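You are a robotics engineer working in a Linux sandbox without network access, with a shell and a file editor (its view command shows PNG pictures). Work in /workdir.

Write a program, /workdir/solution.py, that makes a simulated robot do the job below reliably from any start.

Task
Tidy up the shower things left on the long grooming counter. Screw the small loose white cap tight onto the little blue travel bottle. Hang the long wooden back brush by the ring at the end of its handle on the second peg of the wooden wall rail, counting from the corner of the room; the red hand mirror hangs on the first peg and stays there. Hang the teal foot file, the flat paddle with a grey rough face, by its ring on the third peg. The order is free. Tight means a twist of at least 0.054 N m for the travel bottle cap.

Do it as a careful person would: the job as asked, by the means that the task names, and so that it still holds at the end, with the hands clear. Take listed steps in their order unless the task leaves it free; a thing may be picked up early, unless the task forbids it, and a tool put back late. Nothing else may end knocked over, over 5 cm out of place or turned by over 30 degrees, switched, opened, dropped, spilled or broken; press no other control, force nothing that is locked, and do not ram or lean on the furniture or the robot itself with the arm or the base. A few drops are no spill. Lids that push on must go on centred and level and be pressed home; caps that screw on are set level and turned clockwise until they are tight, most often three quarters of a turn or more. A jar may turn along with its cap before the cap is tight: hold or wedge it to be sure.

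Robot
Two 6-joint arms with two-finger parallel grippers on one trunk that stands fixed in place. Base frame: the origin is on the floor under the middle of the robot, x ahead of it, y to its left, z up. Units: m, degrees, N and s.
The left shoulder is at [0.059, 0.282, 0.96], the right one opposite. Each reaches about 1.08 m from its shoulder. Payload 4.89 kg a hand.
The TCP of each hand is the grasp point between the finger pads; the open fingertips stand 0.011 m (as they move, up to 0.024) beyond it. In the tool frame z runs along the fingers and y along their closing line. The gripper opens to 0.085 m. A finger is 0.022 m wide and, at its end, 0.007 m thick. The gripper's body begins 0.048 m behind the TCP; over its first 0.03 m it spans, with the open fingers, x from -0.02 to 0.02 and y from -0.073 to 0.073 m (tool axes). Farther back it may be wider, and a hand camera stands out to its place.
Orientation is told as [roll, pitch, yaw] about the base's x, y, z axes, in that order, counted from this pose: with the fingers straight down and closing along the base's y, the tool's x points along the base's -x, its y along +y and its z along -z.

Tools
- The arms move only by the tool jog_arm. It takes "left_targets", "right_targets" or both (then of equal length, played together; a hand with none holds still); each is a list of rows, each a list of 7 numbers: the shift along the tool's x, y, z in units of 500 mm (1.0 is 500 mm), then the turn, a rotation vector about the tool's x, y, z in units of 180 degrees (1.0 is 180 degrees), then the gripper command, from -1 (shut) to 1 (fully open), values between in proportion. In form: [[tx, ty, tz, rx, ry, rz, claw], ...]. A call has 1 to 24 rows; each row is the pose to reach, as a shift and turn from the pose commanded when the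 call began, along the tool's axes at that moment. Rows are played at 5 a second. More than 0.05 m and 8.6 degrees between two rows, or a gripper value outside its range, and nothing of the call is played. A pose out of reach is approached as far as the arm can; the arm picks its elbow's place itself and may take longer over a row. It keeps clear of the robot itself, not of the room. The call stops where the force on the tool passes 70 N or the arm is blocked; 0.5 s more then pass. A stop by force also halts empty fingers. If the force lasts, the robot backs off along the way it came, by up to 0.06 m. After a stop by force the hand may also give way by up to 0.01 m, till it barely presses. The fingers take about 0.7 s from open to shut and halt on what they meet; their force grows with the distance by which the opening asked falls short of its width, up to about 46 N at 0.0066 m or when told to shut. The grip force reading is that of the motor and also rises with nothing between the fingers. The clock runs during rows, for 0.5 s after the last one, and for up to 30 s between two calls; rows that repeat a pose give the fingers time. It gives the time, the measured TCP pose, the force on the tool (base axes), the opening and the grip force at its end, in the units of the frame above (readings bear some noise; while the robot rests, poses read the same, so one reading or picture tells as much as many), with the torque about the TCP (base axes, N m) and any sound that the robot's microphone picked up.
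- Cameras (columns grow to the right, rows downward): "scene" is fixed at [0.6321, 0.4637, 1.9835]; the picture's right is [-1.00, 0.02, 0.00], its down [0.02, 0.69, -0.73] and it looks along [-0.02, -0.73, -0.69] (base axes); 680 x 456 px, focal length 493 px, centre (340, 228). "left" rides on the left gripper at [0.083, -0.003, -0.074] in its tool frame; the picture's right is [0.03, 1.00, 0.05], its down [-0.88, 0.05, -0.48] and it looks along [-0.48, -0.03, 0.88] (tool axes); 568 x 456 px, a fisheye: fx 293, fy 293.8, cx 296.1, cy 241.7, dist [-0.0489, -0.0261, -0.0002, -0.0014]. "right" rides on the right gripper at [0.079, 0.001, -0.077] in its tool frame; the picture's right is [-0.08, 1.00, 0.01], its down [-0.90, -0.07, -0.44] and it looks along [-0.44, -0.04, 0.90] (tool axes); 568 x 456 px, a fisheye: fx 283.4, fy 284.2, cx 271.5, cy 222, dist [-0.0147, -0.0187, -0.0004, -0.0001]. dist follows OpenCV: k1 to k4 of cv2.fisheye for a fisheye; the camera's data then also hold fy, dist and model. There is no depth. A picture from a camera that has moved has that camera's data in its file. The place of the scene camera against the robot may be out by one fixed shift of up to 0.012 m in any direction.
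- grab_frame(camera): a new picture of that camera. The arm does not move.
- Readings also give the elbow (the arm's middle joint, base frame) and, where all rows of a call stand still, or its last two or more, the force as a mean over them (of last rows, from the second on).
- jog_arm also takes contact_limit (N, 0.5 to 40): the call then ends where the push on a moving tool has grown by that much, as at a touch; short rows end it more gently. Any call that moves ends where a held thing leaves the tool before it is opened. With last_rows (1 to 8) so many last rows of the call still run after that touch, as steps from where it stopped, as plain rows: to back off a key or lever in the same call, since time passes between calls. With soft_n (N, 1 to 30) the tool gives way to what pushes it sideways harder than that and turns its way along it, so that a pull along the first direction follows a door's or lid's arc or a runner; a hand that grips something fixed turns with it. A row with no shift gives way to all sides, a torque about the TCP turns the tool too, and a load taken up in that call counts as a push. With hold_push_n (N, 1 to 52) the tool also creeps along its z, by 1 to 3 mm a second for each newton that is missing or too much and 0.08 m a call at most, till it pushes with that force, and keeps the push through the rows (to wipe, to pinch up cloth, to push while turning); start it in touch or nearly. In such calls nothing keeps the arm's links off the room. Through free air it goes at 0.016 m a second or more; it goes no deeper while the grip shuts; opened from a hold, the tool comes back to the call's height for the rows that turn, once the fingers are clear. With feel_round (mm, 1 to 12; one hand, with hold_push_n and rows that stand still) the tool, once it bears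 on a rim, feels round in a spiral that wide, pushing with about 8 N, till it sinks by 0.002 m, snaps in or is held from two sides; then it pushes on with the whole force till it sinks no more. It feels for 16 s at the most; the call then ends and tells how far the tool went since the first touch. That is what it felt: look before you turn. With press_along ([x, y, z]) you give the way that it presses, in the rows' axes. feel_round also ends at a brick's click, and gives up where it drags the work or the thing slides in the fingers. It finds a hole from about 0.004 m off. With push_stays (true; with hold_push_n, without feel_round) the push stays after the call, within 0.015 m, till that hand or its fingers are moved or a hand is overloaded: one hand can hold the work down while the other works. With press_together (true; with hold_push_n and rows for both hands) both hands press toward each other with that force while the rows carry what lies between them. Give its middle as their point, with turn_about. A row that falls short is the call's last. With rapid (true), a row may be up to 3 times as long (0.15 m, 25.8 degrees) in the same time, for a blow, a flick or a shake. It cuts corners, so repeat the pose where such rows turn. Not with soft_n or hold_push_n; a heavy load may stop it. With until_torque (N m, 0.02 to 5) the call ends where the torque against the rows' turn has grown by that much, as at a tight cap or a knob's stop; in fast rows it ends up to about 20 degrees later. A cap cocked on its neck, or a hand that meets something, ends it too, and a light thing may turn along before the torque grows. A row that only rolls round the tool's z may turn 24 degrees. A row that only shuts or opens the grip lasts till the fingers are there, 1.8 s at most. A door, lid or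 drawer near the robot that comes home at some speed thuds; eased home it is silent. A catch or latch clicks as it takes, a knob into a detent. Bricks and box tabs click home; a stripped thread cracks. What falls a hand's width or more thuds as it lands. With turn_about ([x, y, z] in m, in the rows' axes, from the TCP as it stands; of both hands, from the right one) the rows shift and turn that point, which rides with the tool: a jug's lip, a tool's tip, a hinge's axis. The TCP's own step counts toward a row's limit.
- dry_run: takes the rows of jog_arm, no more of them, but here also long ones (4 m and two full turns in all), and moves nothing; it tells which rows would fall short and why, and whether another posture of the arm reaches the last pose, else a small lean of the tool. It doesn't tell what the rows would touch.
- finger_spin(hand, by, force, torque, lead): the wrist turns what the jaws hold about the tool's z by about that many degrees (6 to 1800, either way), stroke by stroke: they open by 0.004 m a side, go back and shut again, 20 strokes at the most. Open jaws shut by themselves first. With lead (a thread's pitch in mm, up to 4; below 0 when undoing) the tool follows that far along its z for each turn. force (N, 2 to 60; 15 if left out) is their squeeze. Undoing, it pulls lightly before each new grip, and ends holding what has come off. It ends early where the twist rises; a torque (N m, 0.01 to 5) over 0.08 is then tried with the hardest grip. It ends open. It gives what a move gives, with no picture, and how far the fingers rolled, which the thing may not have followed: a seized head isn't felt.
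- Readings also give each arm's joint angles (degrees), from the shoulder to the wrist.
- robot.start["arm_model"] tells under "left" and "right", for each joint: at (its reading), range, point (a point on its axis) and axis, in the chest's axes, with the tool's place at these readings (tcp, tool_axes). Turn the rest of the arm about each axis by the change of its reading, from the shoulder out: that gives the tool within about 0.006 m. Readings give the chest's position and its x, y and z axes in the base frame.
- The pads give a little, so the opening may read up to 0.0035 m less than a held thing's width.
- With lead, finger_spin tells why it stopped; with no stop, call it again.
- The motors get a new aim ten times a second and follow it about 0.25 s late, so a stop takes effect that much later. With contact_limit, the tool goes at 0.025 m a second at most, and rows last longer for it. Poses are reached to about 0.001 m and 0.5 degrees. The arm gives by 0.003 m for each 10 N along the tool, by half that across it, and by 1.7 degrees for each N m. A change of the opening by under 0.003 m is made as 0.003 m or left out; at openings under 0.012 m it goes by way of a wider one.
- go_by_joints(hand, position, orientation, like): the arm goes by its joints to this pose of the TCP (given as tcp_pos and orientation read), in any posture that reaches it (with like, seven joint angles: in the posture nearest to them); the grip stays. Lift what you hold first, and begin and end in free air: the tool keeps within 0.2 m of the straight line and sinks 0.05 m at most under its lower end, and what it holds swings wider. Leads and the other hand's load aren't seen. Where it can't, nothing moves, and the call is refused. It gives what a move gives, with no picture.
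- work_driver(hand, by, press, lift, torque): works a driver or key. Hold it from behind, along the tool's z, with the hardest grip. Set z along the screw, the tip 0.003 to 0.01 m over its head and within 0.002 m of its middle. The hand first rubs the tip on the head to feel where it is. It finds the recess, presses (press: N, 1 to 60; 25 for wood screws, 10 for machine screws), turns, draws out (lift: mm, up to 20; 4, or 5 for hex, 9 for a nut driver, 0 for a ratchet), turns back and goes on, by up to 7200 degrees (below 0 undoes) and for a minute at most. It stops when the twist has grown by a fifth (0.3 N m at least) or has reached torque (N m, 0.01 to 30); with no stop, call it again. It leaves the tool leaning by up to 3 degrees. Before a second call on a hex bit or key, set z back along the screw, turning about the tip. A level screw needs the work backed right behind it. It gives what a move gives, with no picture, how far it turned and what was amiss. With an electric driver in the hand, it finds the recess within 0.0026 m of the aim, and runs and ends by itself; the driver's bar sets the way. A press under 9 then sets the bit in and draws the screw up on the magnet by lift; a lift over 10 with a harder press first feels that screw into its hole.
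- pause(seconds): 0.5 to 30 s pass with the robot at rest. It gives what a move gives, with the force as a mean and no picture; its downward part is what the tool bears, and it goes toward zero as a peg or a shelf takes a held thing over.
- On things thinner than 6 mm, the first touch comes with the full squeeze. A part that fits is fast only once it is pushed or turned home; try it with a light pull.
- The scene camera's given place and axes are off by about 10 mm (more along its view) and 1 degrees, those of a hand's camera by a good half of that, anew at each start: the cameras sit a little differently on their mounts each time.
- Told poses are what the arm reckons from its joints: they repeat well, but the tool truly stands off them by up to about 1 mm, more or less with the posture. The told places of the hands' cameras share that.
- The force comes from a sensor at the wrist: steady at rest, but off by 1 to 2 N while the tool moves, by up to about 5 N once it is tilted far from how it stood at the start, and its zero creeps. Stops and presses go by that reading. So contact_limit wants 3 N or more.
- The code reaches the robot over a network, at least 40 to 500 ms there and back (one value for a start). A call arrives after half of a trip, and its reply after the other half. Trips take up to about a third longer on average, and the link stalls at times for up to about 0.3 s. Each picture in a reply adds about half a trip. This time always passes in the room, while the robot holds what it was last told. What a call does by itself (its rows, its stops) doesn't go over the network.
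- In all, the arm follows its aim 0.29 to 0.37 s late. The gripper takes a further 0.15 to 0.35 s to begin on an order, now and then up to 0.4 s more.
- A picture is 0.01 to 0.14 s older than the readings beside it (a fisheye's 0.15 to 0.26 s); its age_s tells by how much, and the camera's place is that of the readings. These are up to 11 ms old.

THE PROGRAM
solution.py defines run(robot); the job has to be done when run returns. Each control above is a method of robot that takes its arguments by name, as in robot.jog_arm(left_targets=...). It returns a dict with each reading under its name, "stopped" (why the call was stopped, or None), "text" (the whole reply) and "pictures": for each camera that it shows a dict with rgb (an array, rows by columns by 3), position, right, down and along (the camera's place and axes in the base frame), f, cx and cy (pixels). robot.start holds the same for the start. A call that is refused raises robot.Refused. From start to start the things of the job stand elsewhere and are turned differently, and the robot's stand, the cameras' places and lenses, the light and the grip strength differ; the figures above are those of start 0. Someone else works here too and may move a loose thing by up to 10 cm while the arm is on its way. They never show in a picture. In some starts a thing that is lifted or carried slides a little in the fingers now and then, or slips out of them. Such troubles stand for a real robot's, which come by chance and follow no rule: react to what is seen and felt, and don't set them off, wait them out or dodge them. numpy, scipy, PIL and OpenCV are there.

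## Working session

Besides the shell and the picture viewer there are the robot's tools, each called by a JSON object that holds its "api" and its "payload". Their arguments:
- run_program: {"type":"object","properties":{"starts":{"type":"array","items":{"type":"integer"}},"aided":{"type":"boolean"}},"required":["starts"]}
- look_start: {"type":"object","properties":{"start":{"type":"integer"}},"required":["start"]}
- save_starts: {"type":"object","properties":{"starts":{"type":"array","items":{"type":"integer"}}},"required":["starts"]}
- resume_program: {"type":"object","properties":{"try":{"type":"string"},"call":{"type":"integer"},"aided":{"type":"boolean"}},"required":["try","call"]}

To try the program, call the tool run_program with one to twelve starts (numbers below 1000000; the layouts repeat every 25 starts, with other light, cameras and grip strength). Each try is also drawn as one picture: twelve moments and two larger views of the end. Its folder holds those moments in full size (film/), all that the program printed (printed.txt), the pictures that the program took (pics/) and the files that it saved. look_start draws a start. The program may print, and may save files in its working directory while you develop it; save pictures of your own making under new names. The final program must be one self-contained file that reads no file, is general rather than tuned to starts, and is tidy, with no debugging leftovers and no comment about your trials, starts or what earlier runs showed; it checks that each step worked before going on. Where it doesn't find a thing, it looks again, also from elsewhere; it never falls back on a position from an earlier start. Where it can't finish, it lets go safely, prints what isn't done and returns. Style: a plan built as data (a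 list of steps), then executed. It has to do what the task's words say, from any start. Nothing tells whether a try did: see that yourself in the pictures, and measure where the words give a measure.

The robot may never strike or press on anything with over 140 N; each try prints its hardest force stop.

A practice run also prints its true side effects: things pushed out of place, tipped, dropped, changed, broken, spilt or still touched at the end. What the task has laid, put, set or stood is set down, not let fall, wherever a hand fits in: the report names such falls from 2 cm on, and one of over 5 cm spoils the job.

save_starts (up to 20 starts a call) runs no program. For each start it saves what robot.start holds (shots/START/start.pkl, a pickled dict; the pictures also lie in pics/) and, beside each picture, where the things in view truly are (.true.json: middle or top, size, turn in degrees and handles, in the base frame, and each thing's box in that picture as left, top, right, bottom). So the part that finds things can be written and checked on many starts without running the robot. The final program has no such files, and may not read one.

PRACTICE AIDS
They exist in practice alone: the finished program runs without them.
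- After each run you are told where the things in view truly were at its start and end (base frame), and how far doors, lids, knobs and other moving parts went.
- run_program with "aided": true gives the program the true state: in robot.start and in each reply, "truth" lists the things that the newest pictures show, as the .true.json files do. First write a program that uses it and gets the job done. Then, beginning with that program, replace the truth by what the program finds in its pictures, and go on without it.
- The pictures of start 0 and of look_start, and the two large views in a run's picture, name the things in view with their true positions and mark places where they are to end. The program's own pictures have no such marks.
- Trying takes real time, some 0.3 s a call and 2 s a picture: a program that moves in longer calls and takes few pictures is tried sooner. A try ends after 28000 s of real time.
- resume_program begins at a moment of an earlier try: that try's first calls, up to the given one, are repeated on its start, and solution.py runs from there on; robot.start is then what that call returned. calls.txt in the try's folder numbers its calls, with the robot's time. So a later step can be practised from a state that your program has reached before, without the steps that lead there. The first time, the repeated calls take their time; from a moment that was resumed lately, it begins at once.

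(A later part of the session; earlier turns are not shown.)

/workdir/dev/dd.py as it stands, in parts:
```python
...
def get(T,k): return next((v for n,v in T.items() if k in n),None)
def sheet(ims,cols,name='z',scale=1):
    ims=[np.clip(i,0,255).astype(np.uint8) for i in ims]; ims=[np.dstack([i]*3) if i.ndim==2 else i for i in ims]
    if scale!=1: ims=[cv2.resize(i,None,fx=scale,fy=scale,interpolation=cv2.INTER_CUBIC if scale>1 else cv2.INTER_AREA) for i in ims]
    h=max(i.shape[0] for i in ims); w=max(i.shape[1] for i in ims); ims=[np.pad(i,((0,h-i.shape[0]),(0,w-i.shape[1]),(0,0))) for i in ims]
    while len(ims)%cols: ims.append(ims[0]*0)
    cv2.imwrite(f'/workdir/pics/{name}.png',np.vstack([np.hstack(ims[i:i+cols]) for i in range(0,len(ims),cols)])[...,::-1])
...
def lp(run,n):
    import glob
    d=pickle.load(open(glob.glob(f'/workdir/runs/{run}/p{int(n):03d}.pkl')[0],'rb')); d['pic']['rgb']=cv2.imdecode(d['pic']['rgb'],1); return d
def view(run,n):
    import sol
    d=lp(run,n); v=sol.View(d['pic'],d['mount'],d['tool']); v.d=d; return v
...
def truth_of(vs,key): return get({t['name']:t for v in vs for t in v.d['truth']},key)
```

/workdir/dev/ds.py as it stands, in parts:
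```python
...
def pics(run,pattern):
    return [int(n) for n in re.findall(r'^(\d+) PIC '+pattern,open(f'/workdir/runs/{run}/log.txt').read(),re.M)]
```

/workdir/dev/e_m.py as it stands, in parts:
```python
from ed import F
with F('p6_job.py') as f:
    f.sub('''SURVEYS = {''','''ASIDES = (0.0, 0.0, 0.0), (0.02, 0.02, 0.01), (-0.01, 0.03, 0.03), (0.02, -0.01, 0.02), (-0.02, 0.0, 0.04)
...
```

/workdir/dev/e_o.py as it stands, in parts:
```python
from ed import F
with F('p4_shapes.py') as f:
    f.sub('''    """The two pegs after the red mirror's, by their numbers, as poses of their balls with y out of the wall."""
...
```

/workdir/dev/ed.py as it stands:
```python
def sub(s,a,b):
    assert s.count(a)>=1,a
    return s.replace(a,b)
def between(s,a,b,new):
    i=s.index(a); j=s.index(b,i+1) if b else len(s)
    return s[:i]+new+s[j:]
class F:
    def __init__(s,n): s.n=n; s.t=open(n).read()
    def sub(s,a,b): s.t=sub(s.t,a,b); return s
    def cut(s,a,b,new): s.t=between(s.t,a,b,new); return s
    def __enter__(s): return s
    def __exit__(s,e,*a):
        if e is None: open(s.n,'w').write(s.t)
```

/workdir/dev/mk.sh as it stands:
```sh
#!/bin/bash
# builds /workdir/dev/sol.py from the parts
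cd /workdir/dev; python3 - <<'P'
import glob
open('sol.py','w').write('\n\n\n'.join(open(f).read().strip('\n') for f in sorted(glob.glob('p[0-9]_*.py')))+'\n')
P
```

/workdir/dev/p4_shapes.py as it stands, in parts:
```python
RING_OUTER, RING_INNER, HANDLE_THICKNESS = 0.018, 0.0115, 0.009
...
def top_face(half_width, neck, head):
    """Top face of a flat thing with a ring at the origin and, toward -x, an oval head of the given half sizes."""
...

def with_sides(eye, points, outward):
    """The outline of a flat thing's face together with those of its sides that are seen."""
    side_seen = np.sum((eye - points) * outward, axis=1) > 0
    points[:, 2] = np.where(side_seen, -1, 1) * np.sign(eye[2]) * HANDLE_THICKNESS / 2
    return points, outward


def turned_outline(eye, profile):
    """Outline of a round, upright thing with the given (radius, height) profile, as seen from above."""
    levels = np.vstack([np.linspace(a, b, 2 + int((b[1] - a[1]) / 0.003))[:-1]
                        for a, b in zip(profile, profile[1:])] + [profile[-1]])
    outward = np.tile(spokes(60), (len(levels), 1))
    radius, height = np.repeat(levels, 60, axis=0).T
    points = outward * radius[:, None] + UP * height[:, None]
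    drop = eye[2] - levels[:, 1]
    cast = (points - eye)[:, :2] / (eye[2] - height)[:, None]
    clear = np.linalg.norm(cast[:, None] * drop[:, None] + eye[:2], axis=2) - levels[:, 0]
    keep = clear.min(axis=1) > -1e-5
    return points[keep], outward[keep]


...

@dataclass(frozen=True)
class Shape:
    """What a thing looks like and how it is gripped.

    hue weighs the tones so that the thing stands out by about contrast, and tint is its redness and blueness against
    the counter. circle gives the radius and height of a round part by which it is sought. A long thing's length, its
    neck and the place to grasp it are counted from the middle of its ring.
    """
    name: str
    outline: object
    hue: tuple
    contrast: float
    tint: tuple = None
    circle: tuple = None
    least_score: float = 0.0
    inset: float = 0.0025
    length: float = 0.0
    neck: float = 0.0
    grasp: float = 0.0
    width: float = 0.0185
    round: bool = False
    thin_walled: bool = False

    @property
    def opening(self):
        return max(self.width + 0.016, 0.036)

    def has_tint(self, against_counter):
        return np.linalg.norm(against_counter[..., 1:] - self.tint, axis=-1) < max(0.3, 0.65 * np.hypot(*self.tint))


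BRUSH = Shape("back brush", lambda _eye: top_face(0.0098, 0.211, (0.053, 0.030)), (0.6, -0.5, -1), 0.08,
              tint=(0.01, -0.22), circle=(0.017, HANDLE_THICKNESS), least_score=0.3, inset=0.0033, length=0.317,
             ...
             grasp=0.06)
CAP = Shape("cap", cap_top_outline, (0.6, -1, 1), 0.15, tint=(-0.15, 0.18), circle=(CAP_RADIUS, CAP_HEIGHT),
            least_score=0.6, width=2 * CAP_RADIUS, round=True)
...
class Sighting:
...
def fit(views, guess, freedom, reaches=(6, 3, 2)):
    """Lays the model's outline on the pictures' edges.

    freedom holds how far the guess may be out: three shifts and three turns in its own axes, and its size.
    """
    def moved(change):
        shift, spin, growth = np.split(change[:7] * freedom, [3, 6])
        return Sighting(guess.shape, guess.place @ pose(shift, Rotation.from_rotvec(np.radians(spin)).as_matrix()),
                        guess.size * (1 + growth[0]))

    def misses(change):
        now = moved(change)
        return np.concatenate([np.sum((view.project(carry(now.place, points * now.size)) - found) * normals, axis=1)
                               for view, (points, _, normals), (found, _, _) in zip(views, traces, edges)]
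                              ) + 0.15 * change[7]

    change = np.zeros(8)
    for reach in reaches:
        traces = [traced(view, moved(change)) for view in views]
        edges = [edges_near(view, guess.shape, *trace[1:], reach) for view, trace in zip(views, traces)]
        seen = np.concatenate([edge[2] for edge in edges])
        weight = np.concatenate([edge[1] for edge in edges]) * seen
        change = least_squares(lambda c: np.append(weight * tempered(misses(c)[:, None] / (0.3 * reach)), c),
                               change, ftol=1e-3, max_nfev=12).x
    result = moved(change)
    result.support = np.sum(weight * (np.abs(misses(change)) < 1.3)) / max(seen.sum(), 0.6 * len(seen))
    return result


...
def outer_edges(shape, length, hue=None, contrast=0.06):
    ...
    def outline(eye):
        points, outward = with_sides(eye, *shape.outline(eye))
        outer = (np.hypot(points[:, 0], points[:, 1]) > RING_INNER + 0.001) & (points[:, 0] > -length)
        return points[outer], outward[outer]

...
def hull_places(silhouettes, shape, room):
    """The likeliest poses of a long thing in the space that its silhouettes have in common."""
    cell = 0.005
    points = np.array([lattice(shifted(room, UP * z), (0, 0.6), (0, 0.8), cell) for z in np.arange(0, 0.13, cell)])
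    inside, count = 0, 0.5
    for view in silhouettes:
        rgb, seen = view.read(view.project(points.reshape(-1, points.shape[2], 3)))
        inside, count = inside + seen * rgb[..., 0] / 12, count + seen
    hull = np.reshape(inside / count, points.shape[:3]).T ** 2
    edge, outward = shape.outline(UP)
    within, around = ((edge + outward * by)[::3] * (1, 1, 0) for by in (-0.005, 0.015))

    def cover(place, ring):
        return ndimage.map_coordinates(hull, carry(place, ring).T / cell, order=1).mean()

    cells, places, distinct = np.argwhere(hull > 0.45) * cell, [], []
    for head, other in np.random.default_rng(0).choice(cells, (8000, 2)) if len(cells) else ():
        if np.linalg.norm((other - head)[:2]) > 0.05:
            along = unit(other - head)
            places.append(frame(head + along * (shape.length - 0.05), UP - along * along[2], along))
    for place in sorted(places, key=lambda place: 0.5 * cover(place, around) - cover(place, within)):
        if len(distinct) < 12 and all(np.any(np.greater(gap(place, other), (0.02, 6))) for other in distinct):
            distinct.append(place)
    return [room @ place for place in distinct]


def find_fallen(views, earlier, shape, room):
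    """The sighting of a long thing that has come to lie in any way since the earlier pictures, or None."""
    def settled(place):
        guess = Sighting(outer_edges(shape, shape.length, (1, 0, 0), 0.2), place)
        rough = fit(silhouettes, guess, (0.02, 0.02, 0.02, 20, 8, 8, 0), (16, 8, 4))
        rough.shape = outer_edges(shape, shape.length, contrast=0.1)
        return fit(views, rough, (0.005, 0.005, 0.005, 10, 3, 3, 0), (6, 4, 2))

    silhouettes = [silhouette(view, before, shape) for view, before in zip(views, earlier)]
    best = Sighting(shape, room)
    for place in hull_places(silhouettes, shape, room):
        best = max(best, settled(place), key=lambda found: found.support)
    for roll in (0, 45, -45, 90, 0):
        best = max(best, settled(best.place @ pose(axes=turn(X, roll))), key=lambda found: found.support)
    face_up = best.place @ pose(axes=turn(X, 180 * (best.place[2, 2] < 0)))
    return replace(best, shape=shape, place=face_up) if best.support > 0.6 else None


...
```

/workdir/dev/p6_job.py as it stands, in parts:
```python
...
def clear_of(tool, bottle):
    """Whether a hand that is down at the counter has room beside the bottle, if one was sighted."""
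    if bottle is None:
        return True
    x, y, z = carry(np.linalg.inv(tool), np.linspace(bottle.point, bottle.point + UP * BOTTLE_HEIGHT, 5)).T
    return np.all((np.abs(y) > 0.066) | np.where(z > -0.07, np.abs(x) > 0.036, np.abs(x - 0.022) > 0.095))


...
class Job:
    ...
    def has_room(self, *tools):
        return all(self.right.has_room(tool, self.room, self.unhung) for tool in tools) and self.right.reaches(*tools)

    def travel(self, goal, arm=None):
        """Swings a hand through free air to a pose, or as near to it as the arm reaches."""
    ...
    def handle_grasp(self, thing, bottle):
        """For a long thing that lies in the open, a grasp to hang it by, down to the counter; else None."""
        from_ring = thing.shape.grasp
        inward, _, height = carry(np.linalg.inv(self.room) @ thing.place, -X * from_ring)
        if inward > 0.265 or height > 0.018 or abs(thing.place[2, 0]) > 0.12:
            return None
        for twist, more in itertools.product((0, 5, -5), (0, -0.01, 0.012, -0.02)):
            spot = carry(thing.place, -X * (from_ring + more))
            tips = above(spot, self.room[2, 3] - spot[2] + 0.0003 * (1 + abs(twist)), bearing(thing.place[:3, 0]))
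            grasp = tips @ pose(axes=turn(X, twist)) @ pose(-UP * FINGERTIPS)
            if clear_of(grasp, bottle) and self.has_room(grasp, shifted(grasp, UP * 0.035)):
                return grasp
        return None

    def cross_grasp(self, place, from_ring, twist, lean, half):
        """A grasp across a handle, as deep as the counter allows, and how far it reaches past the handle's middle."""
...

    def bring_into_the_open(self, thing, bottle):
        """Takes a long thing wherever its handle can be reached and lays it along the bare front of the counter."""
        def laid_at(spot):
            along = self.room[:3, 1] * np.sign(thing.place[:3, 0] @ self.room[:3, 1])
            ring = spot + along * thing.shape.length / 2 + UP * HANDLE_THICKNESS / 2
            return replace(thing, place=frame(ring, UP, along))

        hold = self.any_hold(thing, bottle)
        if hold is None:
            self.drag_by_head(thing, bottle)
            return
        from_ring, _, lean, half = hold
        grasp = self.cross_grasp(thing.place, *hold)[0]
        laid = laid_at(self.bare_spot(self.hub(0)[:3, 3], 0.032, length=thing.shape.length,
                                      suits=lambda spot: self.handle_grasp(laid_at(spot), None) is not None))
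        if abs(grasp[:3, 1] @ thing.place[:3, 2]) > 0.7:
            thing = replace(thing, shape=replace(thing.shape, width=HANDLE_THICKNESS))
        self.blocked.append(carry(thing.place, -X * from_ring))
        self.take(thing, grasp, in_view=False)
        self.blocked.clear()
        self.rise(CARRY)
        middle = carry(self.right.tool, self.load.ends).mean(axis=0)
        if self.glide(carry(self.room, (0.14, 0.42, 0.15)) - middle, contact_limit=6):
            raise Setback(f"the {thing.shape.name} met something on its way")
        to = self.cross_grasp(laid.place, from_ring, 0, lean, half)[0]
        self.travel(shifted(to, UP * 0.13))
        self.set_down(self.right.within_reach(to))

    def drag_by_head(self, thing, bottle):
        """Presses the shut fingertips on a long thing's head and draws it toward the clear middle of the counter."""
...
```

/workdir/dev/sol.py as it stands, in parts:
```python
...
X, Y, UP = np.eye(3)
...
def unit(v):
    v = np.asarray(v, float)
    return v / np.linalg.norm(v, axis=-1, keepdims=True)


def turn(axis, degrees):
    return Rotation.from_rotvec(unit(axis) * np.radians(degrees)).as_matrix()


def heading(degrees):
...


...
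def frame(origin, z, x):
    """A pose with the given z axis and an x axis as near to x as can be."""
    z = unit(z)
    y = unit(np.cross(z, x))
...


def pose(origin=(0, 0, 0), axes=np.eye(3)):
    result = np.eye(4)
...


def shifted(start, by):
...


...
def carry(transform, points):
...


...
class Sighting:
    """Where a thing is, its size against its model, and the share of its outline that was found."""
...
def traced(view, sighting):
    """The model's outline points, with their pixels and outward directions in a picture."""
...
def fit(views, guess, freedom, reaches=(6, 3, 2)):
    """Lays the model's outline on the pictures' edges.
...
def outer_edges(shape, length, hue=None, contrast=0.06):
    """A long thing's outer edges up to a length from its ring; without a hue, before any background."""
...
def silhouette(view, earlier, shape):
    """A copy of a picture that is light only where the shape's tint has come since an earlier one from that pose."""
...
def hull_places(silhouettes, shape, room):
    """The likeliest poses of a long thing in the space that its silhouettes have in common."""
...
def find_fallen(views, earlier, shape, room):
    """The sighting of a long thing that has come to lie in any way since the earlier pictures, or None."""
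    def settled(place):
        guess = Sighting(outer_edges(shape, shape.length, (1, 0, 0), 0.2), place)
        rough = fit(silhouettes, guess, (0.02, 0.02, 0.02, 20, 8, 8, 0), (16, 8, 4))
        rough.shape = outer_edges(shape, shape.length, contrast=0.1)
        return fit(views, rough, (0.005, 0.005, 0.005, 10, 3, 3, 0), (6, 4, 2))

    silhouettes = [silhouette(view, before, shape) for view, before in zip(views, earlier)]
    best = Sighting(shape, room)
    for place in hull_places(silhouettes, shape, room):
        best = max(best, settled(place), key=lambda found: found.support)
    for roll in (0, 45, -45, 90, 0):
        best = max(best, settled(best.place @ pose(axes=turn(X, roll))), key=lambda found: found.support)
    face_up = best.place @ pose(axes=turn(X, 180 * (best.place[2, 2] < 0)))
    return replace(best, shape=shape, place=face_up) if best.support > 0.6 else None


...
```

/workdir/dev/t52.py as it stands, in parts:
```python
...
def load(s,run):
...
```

```bash
cd /workdir/dev; cat > e_p.py <<'E'
from ed import F
with F('p4_shapes.py') as f:
    f.cut('def with_sides','def turned_outline','''def with_sides(eye, points, outward):
    """The outline of a flat thing's face together with those of its sides that are seen."""
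    facing = np.sum((eye - points) * outward, axis=1, keepdims=True)
    face = np.where(facing > 0, -UP, UP) * np.copysign(1, eye[2])
    return points * (1, 1, 0) + face * HANDLE_THICKNESS / 2, unit(outward * abs(eye[2]) + face * np.abs(facing))


''')
    f.sub('@dataclass(frozen=True)\nclass Shape','@dataclass(frozen=True, eq=False)\nclass Shape')
    f.sub('''    length: float = 0.0
''','''    face: tuple = None
    length: float = 0.0
''')
    f.sub('''A long thing's length, its
    neck and the place to grasp it are''','''A long thing's face, length,
    neck and place to grasp are''')
    f.cut('BRUSH = Shape(','CAP = Shape(','''BRUSH_FACE, FILE_FACE = top_face(0.0098, 0.211, (0.053, 0.030)), top_face(0.008, 0.086, (0.048, 0.021))
BRUSH = Shape("back brush", lambda _eye: BRUSH_FACE, (0.6, -0.5, -1), 0.08, tint=(0.01, -0.22),
              circle=(0.017, HANDLE_THICKNESS), least_score=0.3, inset=0.0033, face=BRUSH_FACE, length=0.317,
              neck=0.211, grasp=0.08)
FILE = Shape("foot file", lambda eye: with_sides(eye, *FILE_FACE), (0, -1, 0), 0.2, tint=(-0.57, 0.22),
             circle=(RING_OUTER, HANDLE_THICKNESS), least_score=0.48, face=FILE_FACE, length=0.182, neck=0.086,
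             grasp=0.06)
''')
    f.sub('with_sides(eye, *shape.outline(eye))','with_sides(eye, *shape.face)')
    f.sub('edge, outward = shape.outline(UP)','edge, outward = shape.face')
E
python3 e_p.py; ./mk.sh; cat > t61.py <<'E'
# find_fallen on every recorded call
from dd import *; import sol,ds,glob,re,sys,time; from sol import *
from multiprocessing import Pool
def cases(pat):
    J=[]
    for f in sorted(glob.glob(f'/workdir/runs/{pat}/log.txt')):
        run=f.split('/')[-2]; P=[]; name=None; seen={}
        for l in open(f):
            m=re.match(r'(\d+) PIC',l)
            if m: P.append(int(m.group(1)))
            m=re.match(r'!!!! (hang the|see that the) (back brush|foot file)',l)
            if m: name=m.group(2)
            if l.startswith('   = find_fallen') and name:
                t=truth_of([type('V',(),{'d':pickle.load(open(f[:-7]+f'p{n:03d}.pkl','rb'))}) for n in P[-10:]],name); key=(name,t and tuple(t['centre']))
                seen[key]=seen.get(key,0)+1
                if t and seen[key]<=(3 if '113' in run else 1): J.append((run,P[-10:],name,t))
    return J
def views(c):
    run,ns,name,t=c; B=[view(run,n) for n in ns]; A=[view(run,n) for n in ds.pics(run,'calibrate')[-4:]+ds.pics(run,'picture_counter')[-6:]]
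    return A,B,B[0].d['room'],BRUSH if 'brush' in name else FILE
def job(c):
    run,ns,name,t=c; A,B,room,shape=views(c); t0=time.time(); f=find_fallen(B,A,shape,room)
    if f is None: return f'{run}:{ns[0]} {name} None {carry(np.linalg.inv(room),t["centre"])*100} tilt {t["tilt"]}',-1,0
    e=carry(np.linalg.inv(f.place),t['centre'])+X*(t['size'][0]/2-0.018)
    return f'{run}:{ns[0]} {name} sup {f.support:.2f} err {e*1000} tilt {np.degrees(np.arccos(f.place[2,2])):.0f}/{t["tilt"]} dir {-heading(t["yaw"])@f.place[:3,0]:.1f} {time.time()-t0:.0f}s',f.support,np.abs(e[:2]).max()*1e3
if __name__=='__main__':
    R=Pool(2).map(job,sum((cases(p) for p in sys.argv[1:]),[]),1)
    print(len(R),'median',np.median([r[1] for r in R]))
    for r in R:
        if r[1]<0.75 or r[2]>4 or len(R)<10: print(r[0])
E
time python3 t61.py 030_start113 026_start4
```

```text
multiprocessing.pool.RemoteTraceback: 
"""
Traceback (most recent call last):
  File "/workdir/dev/t61.py", line 22, in job
    run,ns,name,t=c; A,B,room,shape=views(c); t0=time.time(); f=find_fallen(B,A,shape,room)
                                    ~~~~~^^^
  File "/workdir/dev/t61.py", line 19, in views
    run,ns,name,t=c; B=[view(run,n) for n in ns]; A=[view(run,n) for n in ds.pics(run,'calibrate')[-4:]+ds.pics(run,'picture_counter')[-6:]]
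                                                     ~~~~^^^^^^^
  File "/workdir/dev/dd.py", line 37, in view
    d=lp(run,n); v=sol.View(d['pic'],d['mount'],d['tool']); v.d=d; return v
                   ~~~~~~~~^^^^^^^^^^^^^^^^^^^^^^^^^^^^^^^
  File "/workdir/dev/sol.py", line 161, in __init__
    self.remount(mount)
    ~~~~~~~~~~~~^^^^^^^
  File "/workdir/dev/sol.py", line 178, in remount
    self.eye = carry(self.told, mount[:3])
                                ~~~~~^^^^
TypeError: 'NoneType' object is not subscriptable
"""

The above exception was the direct cause of the following exception:

Traceback (most recent call last):
  File "/workdir/dev/t61.py", line 27, in <module>
    R=Pool(2).map(job,sum((cases(p) for p in sys.argv[1:]),[]),1)
TypeError: 'NoneType' object is not subscriptable

real	0m2.383s
user	0m3.193s
sys	0m0.410s
```

```bash
cd /workdir/dev; sed -i "s/v=sol.View(d\['pic'\],d\['mount'\],d\['tool'\])/v=sol.View(d['pic'],np.zeros(6) if d['mount'] is None else d['mount'],d['tool'])/" dd.py; time python3 t61.py 030_start113 026_start4 2>&1 | tail -12
```

```text
9 median 0.7314779002273547
030_start113:215 foot file sup 0.90 err [ 0.1 -0.7 -0.5] tilt 90/90 dir 1.0 6s
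030_start113:268 foot file None [ 5.6 51.2  1.9] tilt 90
030_start113:312 foot file None [ 5.6 51.2  1.9] tilt 90
030_start113:356 foot file None [ 5.6 51.2  1.9] tilt 90
026_start4:101 back brush sup 0.83 err [ 0.3  2.4 -0.5] tilt 10/178 dir 1.0 6s
026_start4:148 back brush sup 0.73 err [ 0.4  1.  -3.9] tilt 9/178 dir 1.0 6s
026_start4:203 back brush None [ 3.6 50.3  0.7] tilt 176
026_start4:338 foot file sup 0.97 err [ 0.6 -0.3  0.3] tilt 88/90 dir 1.0 6s
026_start4:577 foot file sup 0.89 err [ 0.4 -0.1 -1.1] tilt 81/103 dir 1.0 5s
real	0m31.472s
user	0m54.529s
sys	0m2.221s
```

```bash
cd /workdir/dev; cat > t62.py <<'E'
from t61 import *
c=next(c for c in cases(sys.argv[1]) if c[1][0]==int(sys.argv[2])); A,B,room,shape=views(c); t=c[3]
S=[silhouette(v,a,shape) for v,a in zip(B,A)]
u=-heading(t['yaw']); T=frame(np.array(t['centre'])+u*(t['size'][0]/2-0.018),UP,u)@pose(axes=turn(X,t['tilt']))
def settled(place):
    guess = Sighting(outer_edges(shape, shape.length, (1, 0, 0), 0.2), place)
    rough = fit(S, guess, (0.02, 0.02, 0.02, 20, 8, 8, 0), (16, 8, 4))
    rough.shape = outer_edges(shape, shape.length, contrast=0.1)
    return rough,fit(B, rough, (0.005, 0.005, 0.005, 10, 3, 3, 0), (6, 4, 2))
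def tell(p): return (carry(np.linalg.inv(room)@p,[(0,0,0),(-shape.length,0,0)])*100).ravel(),int(np.degrees(np.arccos(p[2,2])))
for p in [T]+hull_places(S,shape,room):
    r,f=settled(p); print(*tell(p),'->',*tell(r.place),round(r.support,2),'->',*tell(f.place),round(f.support,2))
ims=[]
for s,v in zip(S,B):
    im=v.rgb*np.where(v.open,1,0.4)[...,None]; im[s.rgb[...,0]>6]=(255,0,255)
    for q in traced(v,Sighting(outer_edges(shape,1),T))[1]: cv2.circle(im,tuple(int(round(x)) for x in q),1,(0,255,0),-1)
    ims.append(im)
sheet(ims,4,scale=0.7)
E
python3 t62.py 030_start113 268
```

```text
[ 5.6 42.9  1.9  5.6 61.1  1.9] 89 -> [ 5.5 43.   2.2  5.6 61.2  2.2] 90 0.59 -> [ 5.6 42.9  2.   5.5 61.1  1.9] 89 0.59
[ 5.  43.3  2.   5.7 61.5  1.3] 1 -> [ 5.5 43.   2.2  5.5 61.2  2.1] 89 0.55 -> [ 5.6 42.9  2.   5.5 61.1  1.9] 89 0.59
[ 5.  43.3  1.5  5.7 61.5  2.9] 4 -> [ 5.5 43.   2.2  5.5 61.2  2.1] 89 0.56 -> [ 5.6 42.9  2.   5.5 61.1  1.9] 89 0.59
[ 6.2 42.9  2.4  4.5 61.   3.2] 2 -> [ 5.6 43.   2.2  5.4 61.2  2.1] 87 0.51 -> [ 5.6 42.9  2.   5.5 61.1  1.9] 89 0.59
[ 6.3 56.1  3.3  4.5 38.   1.5] 5 -> [ 5.8 55.8  4.2  4.7 38.4 -1.2] 66 0.25 -> [ 5.5 55.8  3.7  5.  38.2 -1. ] 74 0.29
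[ 5.  44.6  1.2  5.7 62.4  5. ] 12 -> [ 5.5 43.   2.2  5.5 61.2  2.1] 89 0.56 -> [ 5.6 42.9  2.   5.5 61.1  1.9] 89 0.59
[ 6.1 55.9  3.7  4.6 38.1 -0. ] 11 -> [ 5.8 55.5  4.2  4.7 38.3 -1.6] 67 0.26 -> [ 5.5 55.7  3.7  5.  38.2 -1.4] 74 0.28
[ 4.4 58.6  3.3  6.6 40.5  2.2] 3 -> [ 5.6 59.3  3.6  5.3 41.2  1.3] 68 0.28 -> [ 5.4 59.4  3.5  5.3 41.3  1.6] 74 0.29
[ 6.5 45.5  2.   4.4 63.4  4.1] 6 -> [ 6.  45.2  3.2  4.4 63.2  1.1] 65 0.24 -> [ 5.8 45.3  2.9  4.8 63.5  2.1] 78 0.3
[ 6.1 43.   1.3  4.6 60.9  4.3] 9 -> [ 5.6 43.   2.2  5.4 61.2  2.1] 87 0.52 -> [ 5.6 42.9  2.   5.5 61.1  1.9] 89 0.59
[ 5.3 39.3  1.8  6.2 57.5  2.7] 2 -> [ 5.7 41.2  2.2  4.6 59.3  0.6] 61 0.18 -> [ 5.6 41.8  2.   4.7 60.   1.3] 73 0.29
[ 4.8 56.6  3.2  6.5 38.5  1.5] 5 -> [ 5.6 56.9  3.7  5.3 39.1  0.1] 81 0.33 -> [ 5.5 57.   3.6  5.2 39.3 -0.7] 76 0.3
[ 4.9 55.7  3.8  6.4 38.2 -0.8] 14 -> [ 5.8 55.6  4.2  4.7 38.3 -1.5] 67 0.25 -> [ 5.5 55.7  3.7  5.1 38.2 -1.1] 74 0.28
```

View /workdir/pics/z.png

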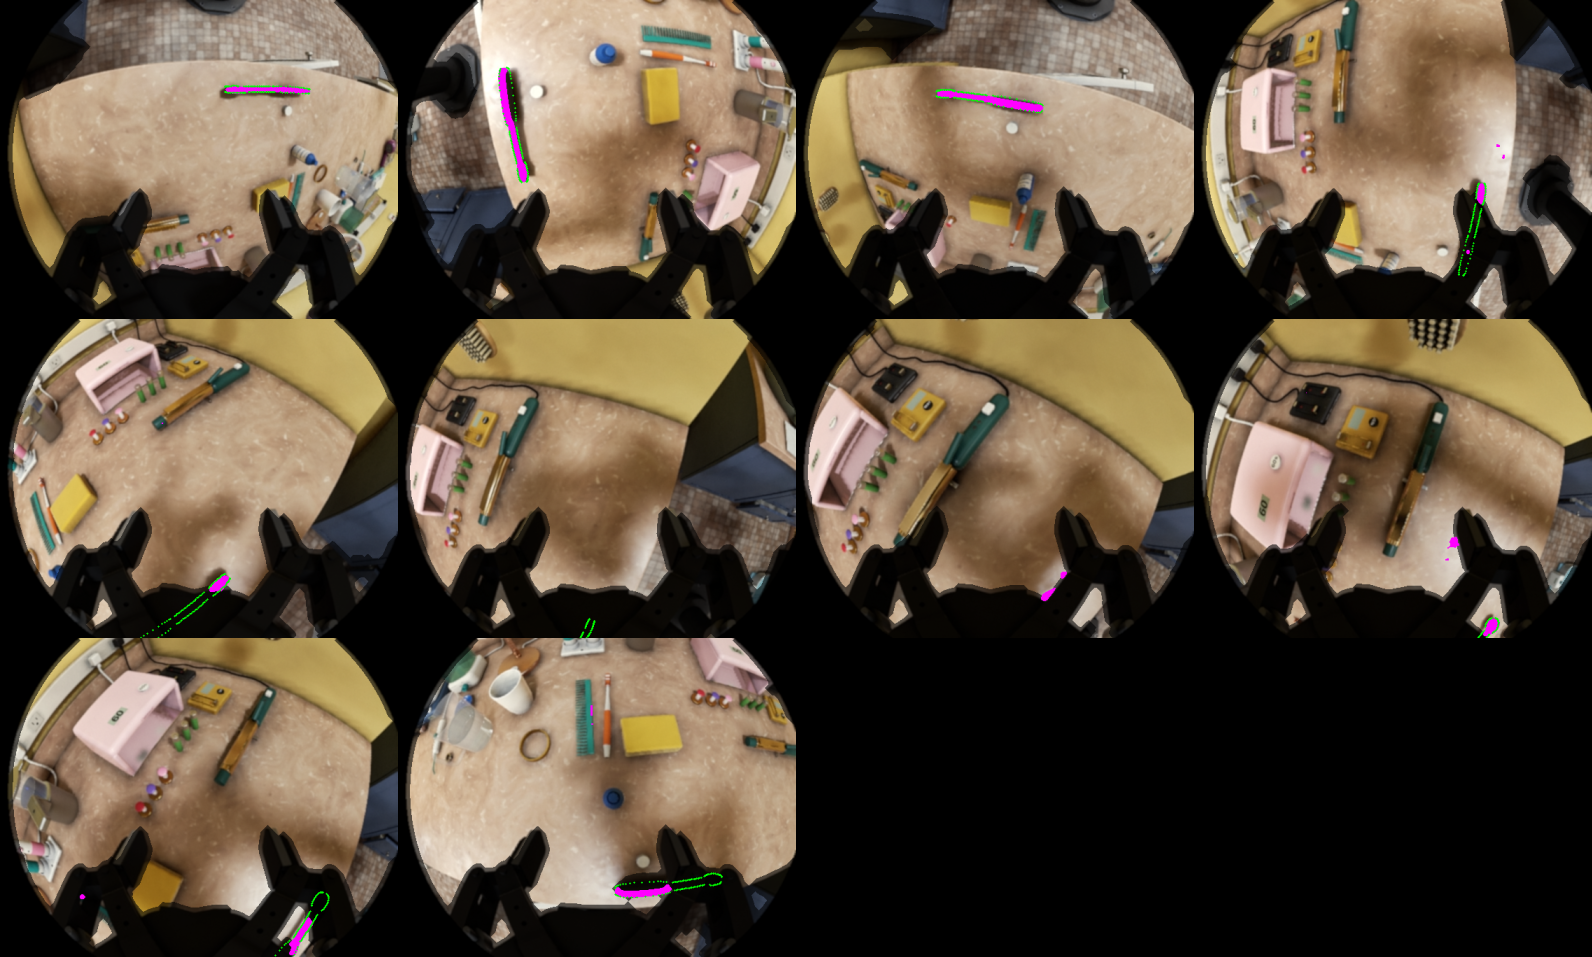

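```bash
cd /workdir/dev; python3 - <<'E'
from ed import F
with F('p4_shapes.py') as f:
    f.sub('''    result = moved(change)
    result.support = np.sum(weight * (np.abs(misses(change)) < 1.3)) / max(seen.sum(), 0.6 * len(seen))
''','''    result, enough = moved(change), len(seen) * min(0.6, 3 / len(views))
    result.support = np.sum(weight * (np.abs(misses(change)) < 1.3)) / max(seen.sum(), enough)
''')
E
./mk.sh; cat > t63.py <<'E'
# false positives of find_fallen: the brush is sought while it hangs, the file while it has not moved
from t61 import *
import inspect
exec(inspect.getsource(sol.find_fallen).replace('if best.support > 0.6','if best.support > -0.6'))
def neg(c):
    A,B,room,shape=views(c); f=find_fallen(B,A,FILE if shape is BRUSH else BRUSH,room)
    return round(float(f.support),2),c[0],c[1][0],f.shape.name,(carry(np.linalg.inv(room),f.point)*100).round().tolist()
R=Pool(2).map(neg,sum((cases(p) for p in sys.argv[1:]),[]),1); print(len(R),*sorted(R)[-5:],sep='\n')
E
time timeout 570 python3 t61.py '02[5-9]_start*' '030_start*' 2>&1 | tail -22
```

```text
73 median 0.8218019179138958
025_start7:89 back brush None [19.3 32.8  1.1] tilt 0
026_start1:145 back brush sup 0.72 err [ 2.2  0.8 -3.6] tilt 12/178 dir 1.0 6s
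026_start1:199 back brush sup 0.74 err [ 2.5  2.2 -8.5] tilt 13/176 dir 1.0 6s
026_start4:148 back brush sup 0.73 err [ 0.4  1.  -3.9] tilt 9/178 dir 1.0 5s
026_start4:203 back brush sup 0.64 err [ 0.9 -1.2  1.7] tilt 2/176 dir 1.0 6s
026_start8:573 back brush sup 0.77 err [ 1.  -4.7  7.2] tilt 33/19 dir 0.9 5s
026_start8:1658 back brush sup 0.76 err [ 1.  -4.   7.7] tilt 28/18 dir 1.0 5s
real	3m42.184s
user	6m58.991s
sys	0m16.212s
```

```bash
cd /workdir/dev; time timeout 570 python3 t63.py '02[6-9]_start*' '030_start*' 2>&1 | tail -8; python3 t33.py | cut -c1-70
```

```text
62
(0.68, '026_start10', 249, 'foot file', [30.0, 31.0, 2.0])
(0.68, '026_start10', 721, 'foot file', [30.0, 31.0, 2.0])
(0.69, '026_start10', 501, 'foot file', [30.0, 31.0, 2.0])
(0.69, '026_start10', 605, 'foot file', [30.0, 31.0, 2.0])
(0.7, '026_start10', 837, 'foot file', [30.0, 31.0, 2.0])
26 file sup 0.89 err [ 1.   0.3 -1.1] tilt 17/17 ring [27.8  8.   1.2]
27 brush sup 0.82 err [0.6 0.9 7.8] tilt 2/0 ring [19.1 19.4  0.5] end
28 brush sup 0.85 err [-0.2  0.9  7.4] tilt 6/0 ring [48.9  8.3  3.8] 
28 file sup 0.90 err [ 1.5  0.3 -0.4] tilt 0/0 ring [26.4  4.1  0.4] e
29 brush sup 0.86 err [ 1.1  1.6 -6.9] tilt 9/173 ring [40.9 11.5  5.8
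29 file sup 0.91 err [1.8 0.6 0.9] tilt 3/180 ring [27.6  3.1  0.4] en
31 brush sup 0.88 err [ 0.4 -0.6  6.9] tilt 12/12 ring [44.   7.6  7.1
31 file sup 0.97 err [-0.  -0.8 -1.6] tilt 8/171 ring [28.8  3.6  3.2]
32 brush sup 0.84 err [1.6 0.3 8.9] tilt 1/0 ring [26.3 18.3  0.3] end
32 file sup 0.94 err [ 2.4  0.  -0.2] tilt 1/0 ring [8.4 1.5 0.4] end 
33 brush sup 0.89 err [ 0.2 -0.5  6. ] tilt 1/0 ring [51.8  7.8  3.6] 
33 file sup 0.95 err [ 1.  -0.5 -1.4] tilt 1/0 ring [29.5 37.4  0.5] e
34 brush sup 0.86 err [ 0.7 -0.9 -9.1] tilt 7/172 ring [48.4  8.3  6.1
34 file sup 0.91 err [ 1.9  0.2 -1.8] tilt 2/180 ring [24.4  8.4  0.6]
35 brush sup 0.85 err [ 0.9  0.7 -9.4] tilt 9/172 ring [45.8 16.1  6.2
35 file sup 0.92 err [ 1.1  0.4 -0.6] tilt 2/180 ring [26.2 23.7  0.5]
38 brush sup 0.86 err [ 1.8 -0.5  6.6] tilt 1/0 ring [16.  23.9  0.5] 
real	2m31.508s
user	4m41.263s
sys	0m14.242s
```

```bash
cd /workdir/dev; sed -i 's/\*sorted(R)\[-5:\]/*sorted(R)[-16:]/' t63.py; timeout 570 python3 t63.py '02[6-9]_start*' '030_start*' 2>&1 | tail -16; grep "TRUE foot file" ../runs/026_start10/log.txt | head -2 | cut -c1-90; grep '!!!!' ../runs/026_start10/log.txt | cut -c1-100 | head -12; python3 - <<'E'
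import dd,ds
a=ds.pics('026_start10','picture_counter')
dd.sheet([dd.lp('026_start10',n)['pic']['rgb'][:330] for n in (a[0],[m for m in ds.pics('026_start10','') if m>=249][4])],2)
E
```

```text
(0.48, '027_start51', 456, 'back brush', [31.0, 28.0, 3.0])
(0.52, '026_start10', 145, 'foot file', [-1.0, -0.0, -1.0])
(0.54, '026_start1', 98, 'foot file', [-1.0, -0.0, 0.0])
(0.54, '026_start10', 98, 'foot file', [-0.0, 0.0, -0.0])
(0.55, '027_start10', 98, 'foot file', [0.0, 0.0, -0.0])
(0.56, '026_start1', 199, 'foot file', [31.0, 25.0, 1.0])
(0.57, '026_start1', 145, 'foot file', [31.0, 24.0, 1.0])
(0.6, '027_start51', 116, 'foot file', [-1.0, -0.0, -0.0])
(0.63, '027_start10', 154, 'foot file', [30.0, 30.0, 1.0])
(0.64, '026_start10', 893, 'foot file', [30.0, 31.0, 2.0])
(0.67, '026_start10', 441, 'foot file', [30.0, 31.0, 2.0])
(0.68, '026_start10', 249, 'foot file', [30.0, 31.0, 2.0])
(0.68, '026_start10', 721, 'foot file', [30.0, 31.0, 2.0])
(0.69, '026_start10', 501, 'foot file', [30.0, 31.0, 2.0])
(0.69, '026_start10', 605, 'foot file', [30.0, 31.0, 2.0])
(0.7, '026_start10', 837, 'foot file', [30.0, 31.0, 2.0])
      TRUE foot file [606.0, -348.0, 869.0] (-111.0, 0) in hand [-328.5, 36.3, 549.0]
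      TRUE foot file [606.0, -348.0, 990.0] (-111.0, 1) in hand [-22.4, 0.3, 20.1]
!!!! hang the back brush: INJECTED drop at 0.27 0.14 0.41
!!!! dragging
!!!! hang the back brush: there is no bare place on the counter
!!!! hang the back brush: the right hand fell short of [ 0.65 -0.27  1.02]
!!!! hang the back brush: there is no bare place on the counter
!!!! hang the back brush: there is no bare place on the counter
!!!! hang the back brush: there is no bare place on the counter
!!!! hang the back brush: the right hand fell short of [ 0.65 -0.27  1.03]
!!!! hang the back brush: the right hand fell short of [ 0.65 -0.27  1.03]
!!!! hang the back brush: there is no bare place on the counter
!!!! hang the back brush: the right hand fell short of [ 0.64 -0.28  1.02]
!!!! hang the back brush: the right hand fell short of [ 0.64 -0.28  1.02]
```

View /workdir/pics/z.png

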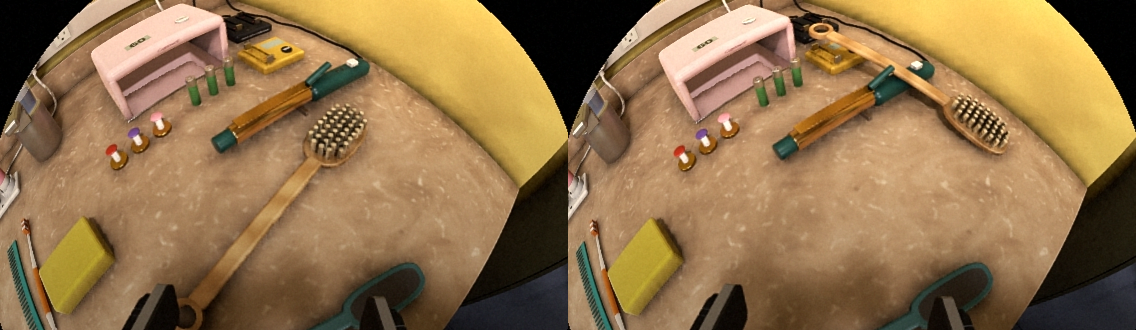

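```bash
cd /workdir/dev; cat > t64.py <<'E'
from t61 import *
import inspect
src=inspect.getsource(sol.find_fallen).replace('return replace(best, shape=shape, place=face_up) if best.support > 0.6 else None','return best.support, getattr(best,"rough",0)').replace('return fit(views, rough, (0.005, 0.005, 0.005, 10, 3, 3, 0), (6, 4, 2))','f=fit(views, rough, (0.005, 0.005, 0.005, 10, 3, 3, 0), (6, 4, 2)); f.rough=rough.support; return f')
exec(src)
def both(a):
    c,wrong=a; A,B,room,shape=views(c)
    if wrong: shape=FILE if shape is BRUSH else BRUSH
    s,r=find_fallen(B,A,shape,room); return round(float(r),2),round(float(s),2),c[0],c[1][0],shape.name,wrong
C=sum((cases(p) for p in ('02[6-9]_start*','030_start*')),[])
R=Pool(2).map(both,[(c,0) for c in C]+[(c,1) for c in C if c[0] in ('026_start10','026_start1','027_start10','027_start51')],1)
for n in ('back brush','foot file'): print(n,*sorted(r for r in R if r[4]==n and not r[5])[:5],sep='\n')
print('false',*sorted(r for r in R if r[5] and r[1]>0.45)[-5:],sep='\n')
E
time timeout 570 python3 t64.py
```

```text
back brush
(0.35, 0.64, '026_start4', 203, 'back brush', 0)
(0.36, 0.81, '027_start51', 116, 'back brush', 0)
(0.37, 0.74, '026_start1', 199, 'back brush', 0)
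(0.39, 0.72, '026_start1', 145, 'back brush', 0)
(0.41, 0.84, '026_start10', 605, 'back brush', 0)
foot file
(0.76, 0.86, '027_start51', 456, 'foot file', 0)
(0.77, 0.87, '027_start51', 303, 'foot file', 0)
(0.78, 0.87, '027_start51', 354, 'foot file', 0)
(0.78, 0.92, '027_start10', 288, 'foot file', 0)
(0.79, 0.9, '027_start51', 405, 'foot file', 0)
false
(0.13, 0.7, '026_start10', 837, 'foot file', 1)
(0.14, 0.64, '026_start10', 893, 'foot file', 1)
(0.14, 0.68, '026_start10', 249, 'foot file', 1)
(0.15, 0.57, '026_start1', 145, 'foot file', 1)
(0.16, 0.48, '027_start51', 456, 'back brush', 1)
real	4m25.238s
user	8m23.664s
sys	0m18.952s
```

```bash
cd /workdir/dev; cat > e_q.py <<'E'
from ed import F
with F('p4_shapes.py') as f:
    f.sub('''        return fit(views, rough, (0.005, 0.005, 0.005, 10, 3, 3, 0), (6, 4, 2))
''','''        return fit(views, rough, (0.005, 0.005, 0.005, 10, 3, 3, 0), (6, 4, 2)) if rough.support > 0.18 else rough
''')
with F('p6_job.py') as f:
    f.sub('''        if abs(grasp[:3, 1] @ thing.place[:3, 2]) > 0.7:
            thing = replace(thing, shape=replace(thing.shape, width=HANDLE_THICKNESS))
''','''        to = self.cross_grasp(laid.place, from_ring, 0, lean, half)[0]
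        if abs(grasp[:3, 1] @ thing.place[:3, 2]) > 0.7:
            thing = replace(thing, shape=replace(thing.shape, width=HANDLE_THICKNESS))
            to = self.tipped_over(to, laid.place, bottle)
''')
    f.sub('''        to = self.cross_grasp(laid.place, from_ring, 0, lean, half)[0]
        self.travel(shifted(to, UP * 0.13))''','''        self.travel(shifted(to, UP * 0.13))''')
    f.sub('''    def bring_into_the_open(''','''    def tipped_over(self, tool, place, bottle):
        """For a long thing held by its faces, the pose tipped so that it comes to lie flat at the place."""
        tipped = [place @ pose((0, 0.024 * side, 0.014), turn(X, 38 * side)) @ np.linalg.inv(place) @ tool
                  for side in (1, -1)]
        return max(tipped, key=lambda to: (self.has_room(to, shifted(to, UP * 0.1)), clear_of(to, bottle),
                                           to[:3, 2] @ self.room[:3, 0]))

    def bring_into_the_open(''')
    f.sub('''        if inward > 0.265 or height > 0.018 or abs(thing.place[2, 0]) > 0.12:''','''        if inward > 0.265 or height > 0.018 or np.any(np.abs(thing.place[2, :2]) > (0.12, 0.7)):''')
E
python3 e_q.py; ./mk.sh; cat fake.py
```

```text
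# kinematic test of sol.py with a fake robot and true sightings
import time,sys,pickle,numpy as np, sol as M
from sol import *
import tr
np.set_printoptions(precision=3,suppress=True,linewidth=200)
class Fake:
    class Refused(Exception): pass
    def __init__(s,k,mod=None):
        s.start=pickle.load(open(f'/workdir/shots/{k}/start.pkl','rb')); T=tr.truth(k); s.room=tr.room_of(T); s.st=dict(s.start); s.st['text']=''
        z0=s.room[2,3]; s.at={}
        for sh,key in ((BRUSH,'back brush'),(FILE,'foot file'),(BOTTLE,'shampoo bottle')):
            t=tr.get(T,key); c=np.array(t['centre']); c[2]=z0; u=-heading(t['yaw'])
            s.at[sh.name]=frame(c+u*(t['size'][0]/2-0.018)+UP*0.0045,UP,u) if sh.length else pose(c)
        s.at['cap']=pose(carry(s.room,(0.085,0.565,0))); s.ch={d:Chain(s.start,d) for d in ('left','right')}; s.worst={}; s.held=None; s.q5=0; s.apart=9; s.calls=0; s.capped=False
        s.home=dict(s.at)
        if mod: mod(s)
    def tool(s,d): return pose(s.st[d+'_tcp_pos'],Rotation.from_euler('xyz',s.st[d+'_orientation'],degrees=True).as_matrix()@FINGERS_DOWN)
    def put(s,d,T,q):
        s.st[d+'_tcp_pos']=T[:3,3]; s.st[d+'_orientation']=Rotation.from_matrix(T[:3,:3]@FINGERS_DOWN.T).as_euler('xyz',degrees=True); s.st[d+'_joint angles']=np.insert(q,2,0)
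    def pts(s,d):
        b=s.ch[d].bones(np.delete(s.st[d+'_joint angles'],2)); P=[b[0]+0.138*b[4],b[1]+0.138*b[4],b[1],b[2],b[2]+0.134*b[4],b[3],b[3]+0.12*b[5]]
        return np.vstack([np.linspace(p,q,5) for p,q in zip(P,P[1:])])
    def jog_arm(s,**kw):
        s.st['stopped']=None; s.calls+=1; s.capped|='feel_round' in kw
        for d in ('left','right'):
            if d+'_targets' not in kw: continue
            rows=kw[d+'_targets']; T0=last=s.tool(d); assert 1<=len(rows)<=24
            if kw.get('contact_limit')==3 or kw.get('contact_limit')==5 and rows[-1][2]<-0.005 and s.held and s.held[0]=='cap' or 'until_torque' in kw:
                rows=rows[:max(1,int(len(rows)*0.4))]; s.st['stopped']='asked'
            for r in rows:
                T=T0@pose(np.array(r[:3])*0.5,Rotation.from_rotvec(np.array(r[3:6])*np.pi).as_matrix()); q0=np.delete(s.st[d+'_joint angles'],2); q=s.ch[d].inverse(T,np.sign(q0[4]))
                g=gap(last,T); assert g[0]<0.048 and g[1]<8.3 and -1<=r[6]<=1,(g,r); last=T
                assert q is not None and np.abs(q-q0).max()<35,(q,q0)
                s.put(d,T,q); s.q5=max(s.q5,abs(q[4])); s.apart=min(s.apart,np.linalg.norm(s.pts('left')[:,None]-s.pts('right'),axis=2).min())
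                c=getattr(s.job,d).clearances(q,s.room)[:6]
                for i,n in enumerate(KEEP_OUT): s.worst[n[:4]]=round(float(min(s.worst.get(n[:4],9),c[:,i].min())),3)
            w=(rows[-1][6]+1)*0.0425
            if d=='right' and s.held: s.at[s.held[0]]=T@s.held[1]
            if d=='right': s.held=None
            for n,W in (('back brush',0.02),('foot file',0.017),('cap',0.0207),('bottle',0.03)):
                p=carry(np.linalg.inv(s.at[n]),carry(T,UP*0.017*(' ' in n)))
                if w<W and ((abs(p[1])<0.01 and -0.21<p[0]<0 and abs(p[2])<0.03) if n[1] in 'ao' and ' ' in n else np.hypot(*p[:2])<0.015 and p[2]<(0.075 if n=='bottle' else 0.035)):
                    w=W
                    if d=='right': s.held=n,np.linalg.inv(T)@s.at[n]
            if not s.held: s.at['bottle']=pose([*s.at['bottle'][:2,3],s.room[2,3]])
            for n in ('back brush','foot file'):
                if not s.held and s.at[n][2,3]<s.room[2,3]+0.06 and n in s.job.moved and s.was==n: a=s.at[n]; s.at[n]=frame([*a[:2,3],s.room[2,3]+0.0045],UP,a[:3,0])
            s.was=s.held and s.held[0]
            s.st[d+'_width']=w; s.st['t']+=0.2*len(rows)+0.9; s.st['right_moment']=[0,0,0.2 if len(rows)<=2 and rows[-1][5]>0.003 else 0]
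        return dict(s.st)
    def go_by_joints(s,hand,position,orientation,like):
        q=np.delete(like,2); s.put(hand,s.ch[hand].forward(q),q); return dict(s.st)
    def pause(s,seconds): s.st['t']+=seconds+0.9; return dict(s.st)
    def grab_frame(s,camera): s.st['t']+=0.6; return s.start
def trial(k,mod=None,verbose=True):
    F=Fake(k,mod); out=[]
    M.View=lambda *a:type('V',(),dict(open=np.zeros(1),tool=a[2])); M.find_fallen=lambda *a:None; M.counter_height=lambda *a:0; M.find_room=lambda *a:F.room.copy()
    class Cal:
        def __init__(s,r): s.mount=np.zeros(6); s.height=r[2,3]
        add=solve=lambda *a:None
    M.Calibration=Cal
    M.find_on_counter=lambda v,sh,room,near=None:Sighting([x for x in ON_COUNTER if x.name==sh][1 if F.capped and sh=='bottle' else 0],F.at[sh].copy(),1,1)
    M.fit=lambda v,g,*a:Sighting(g.shape,F.at[g.shape.name].copy(),1,1); M.best_fit=lambda v,g,*a:M.fit(v,g[0])
    M.find_in_hand=lambda v,h:M.fit(v,h); M.find_rail=lambda *a:np.array([0.275,0.015,0.481]); M.hollowness=lambda *a:0; M.hangs_on=lambda *a:True
    M.find_pegs=lambda *a:{2:F.room@pose((0.33,0.0825,0.481)),3:F.room@pose((0.2205,0.0825,0.481))}
    def bare(v,room):
        P=lattice(room,(0,0.42),(0.1,0.9),0.004); L=carry(np.linalg.inv(room),P); d=np.minimum(L[...,0],0.26-L[...,0])
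        for n,T in F.at.items():
            for x in np.arange(0,{'back brush':0.3,'foot file':0.17}.get(n,0)+0.001,0.02): d=np.minimum(d,np.linalg.norm(P-carry(T,-X*x),axis=2)-0.02)
        return P,d
    M.bare_spots=getattr(F,'bare',bare)
    class J(Job):
        def __init__(s,r): super().__init__(r); F.job=s
        def threading_way(s,peg):
            w=super().threading_way(peg); s.att=ATT[-1]; return w
        def leave_hanging(s,peg):
            T=s.right.tool; super().leave_hanging(peg); out.append(f'{len(out)}{s.att} turn {gap(T,s.right.tool)[1]:.0f}')
        def any_hold(s,*a):
            t=time.process_time(); h=super().any_hold(*a); out.append(f'hold {h and np.round(h,3).tolist()} {time.process_time()-t:.0f}s'); return h
        def drag_by_head(s,t,b):
            super().drag_by_head(t,b); out.append('dragged'); F.at[t.shape.name]=F.home[t.shape.name]
        def carry_bottle(s,to): out.append('carry %.3f'%np.linalg.norm(to-F.at['bottle'][:3,3])); super().carry_bottle(to)
    ATT=[]
    M.ring_on=lambda peg,d,*a:(ATT.append(tuple(map(float,a))),ring_on(peg,d,*a))[1]
    M.Job=J; M.print=lambda *a:out.append(' '.join(a))
    M.run(F)
    if verbose: print(k,'t %.0f'%F.st['t'],F.calls,'q5 %.0f apart %.2f'%(F.q5,F.apart),list(F.worst.values()),list(dict.fromkeys(out)))
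    return F,out
if __name__=='__main__':
    for k in map(int,sys.argv[1:]) if sys.argv[1:] else range(14): trial(k)
```

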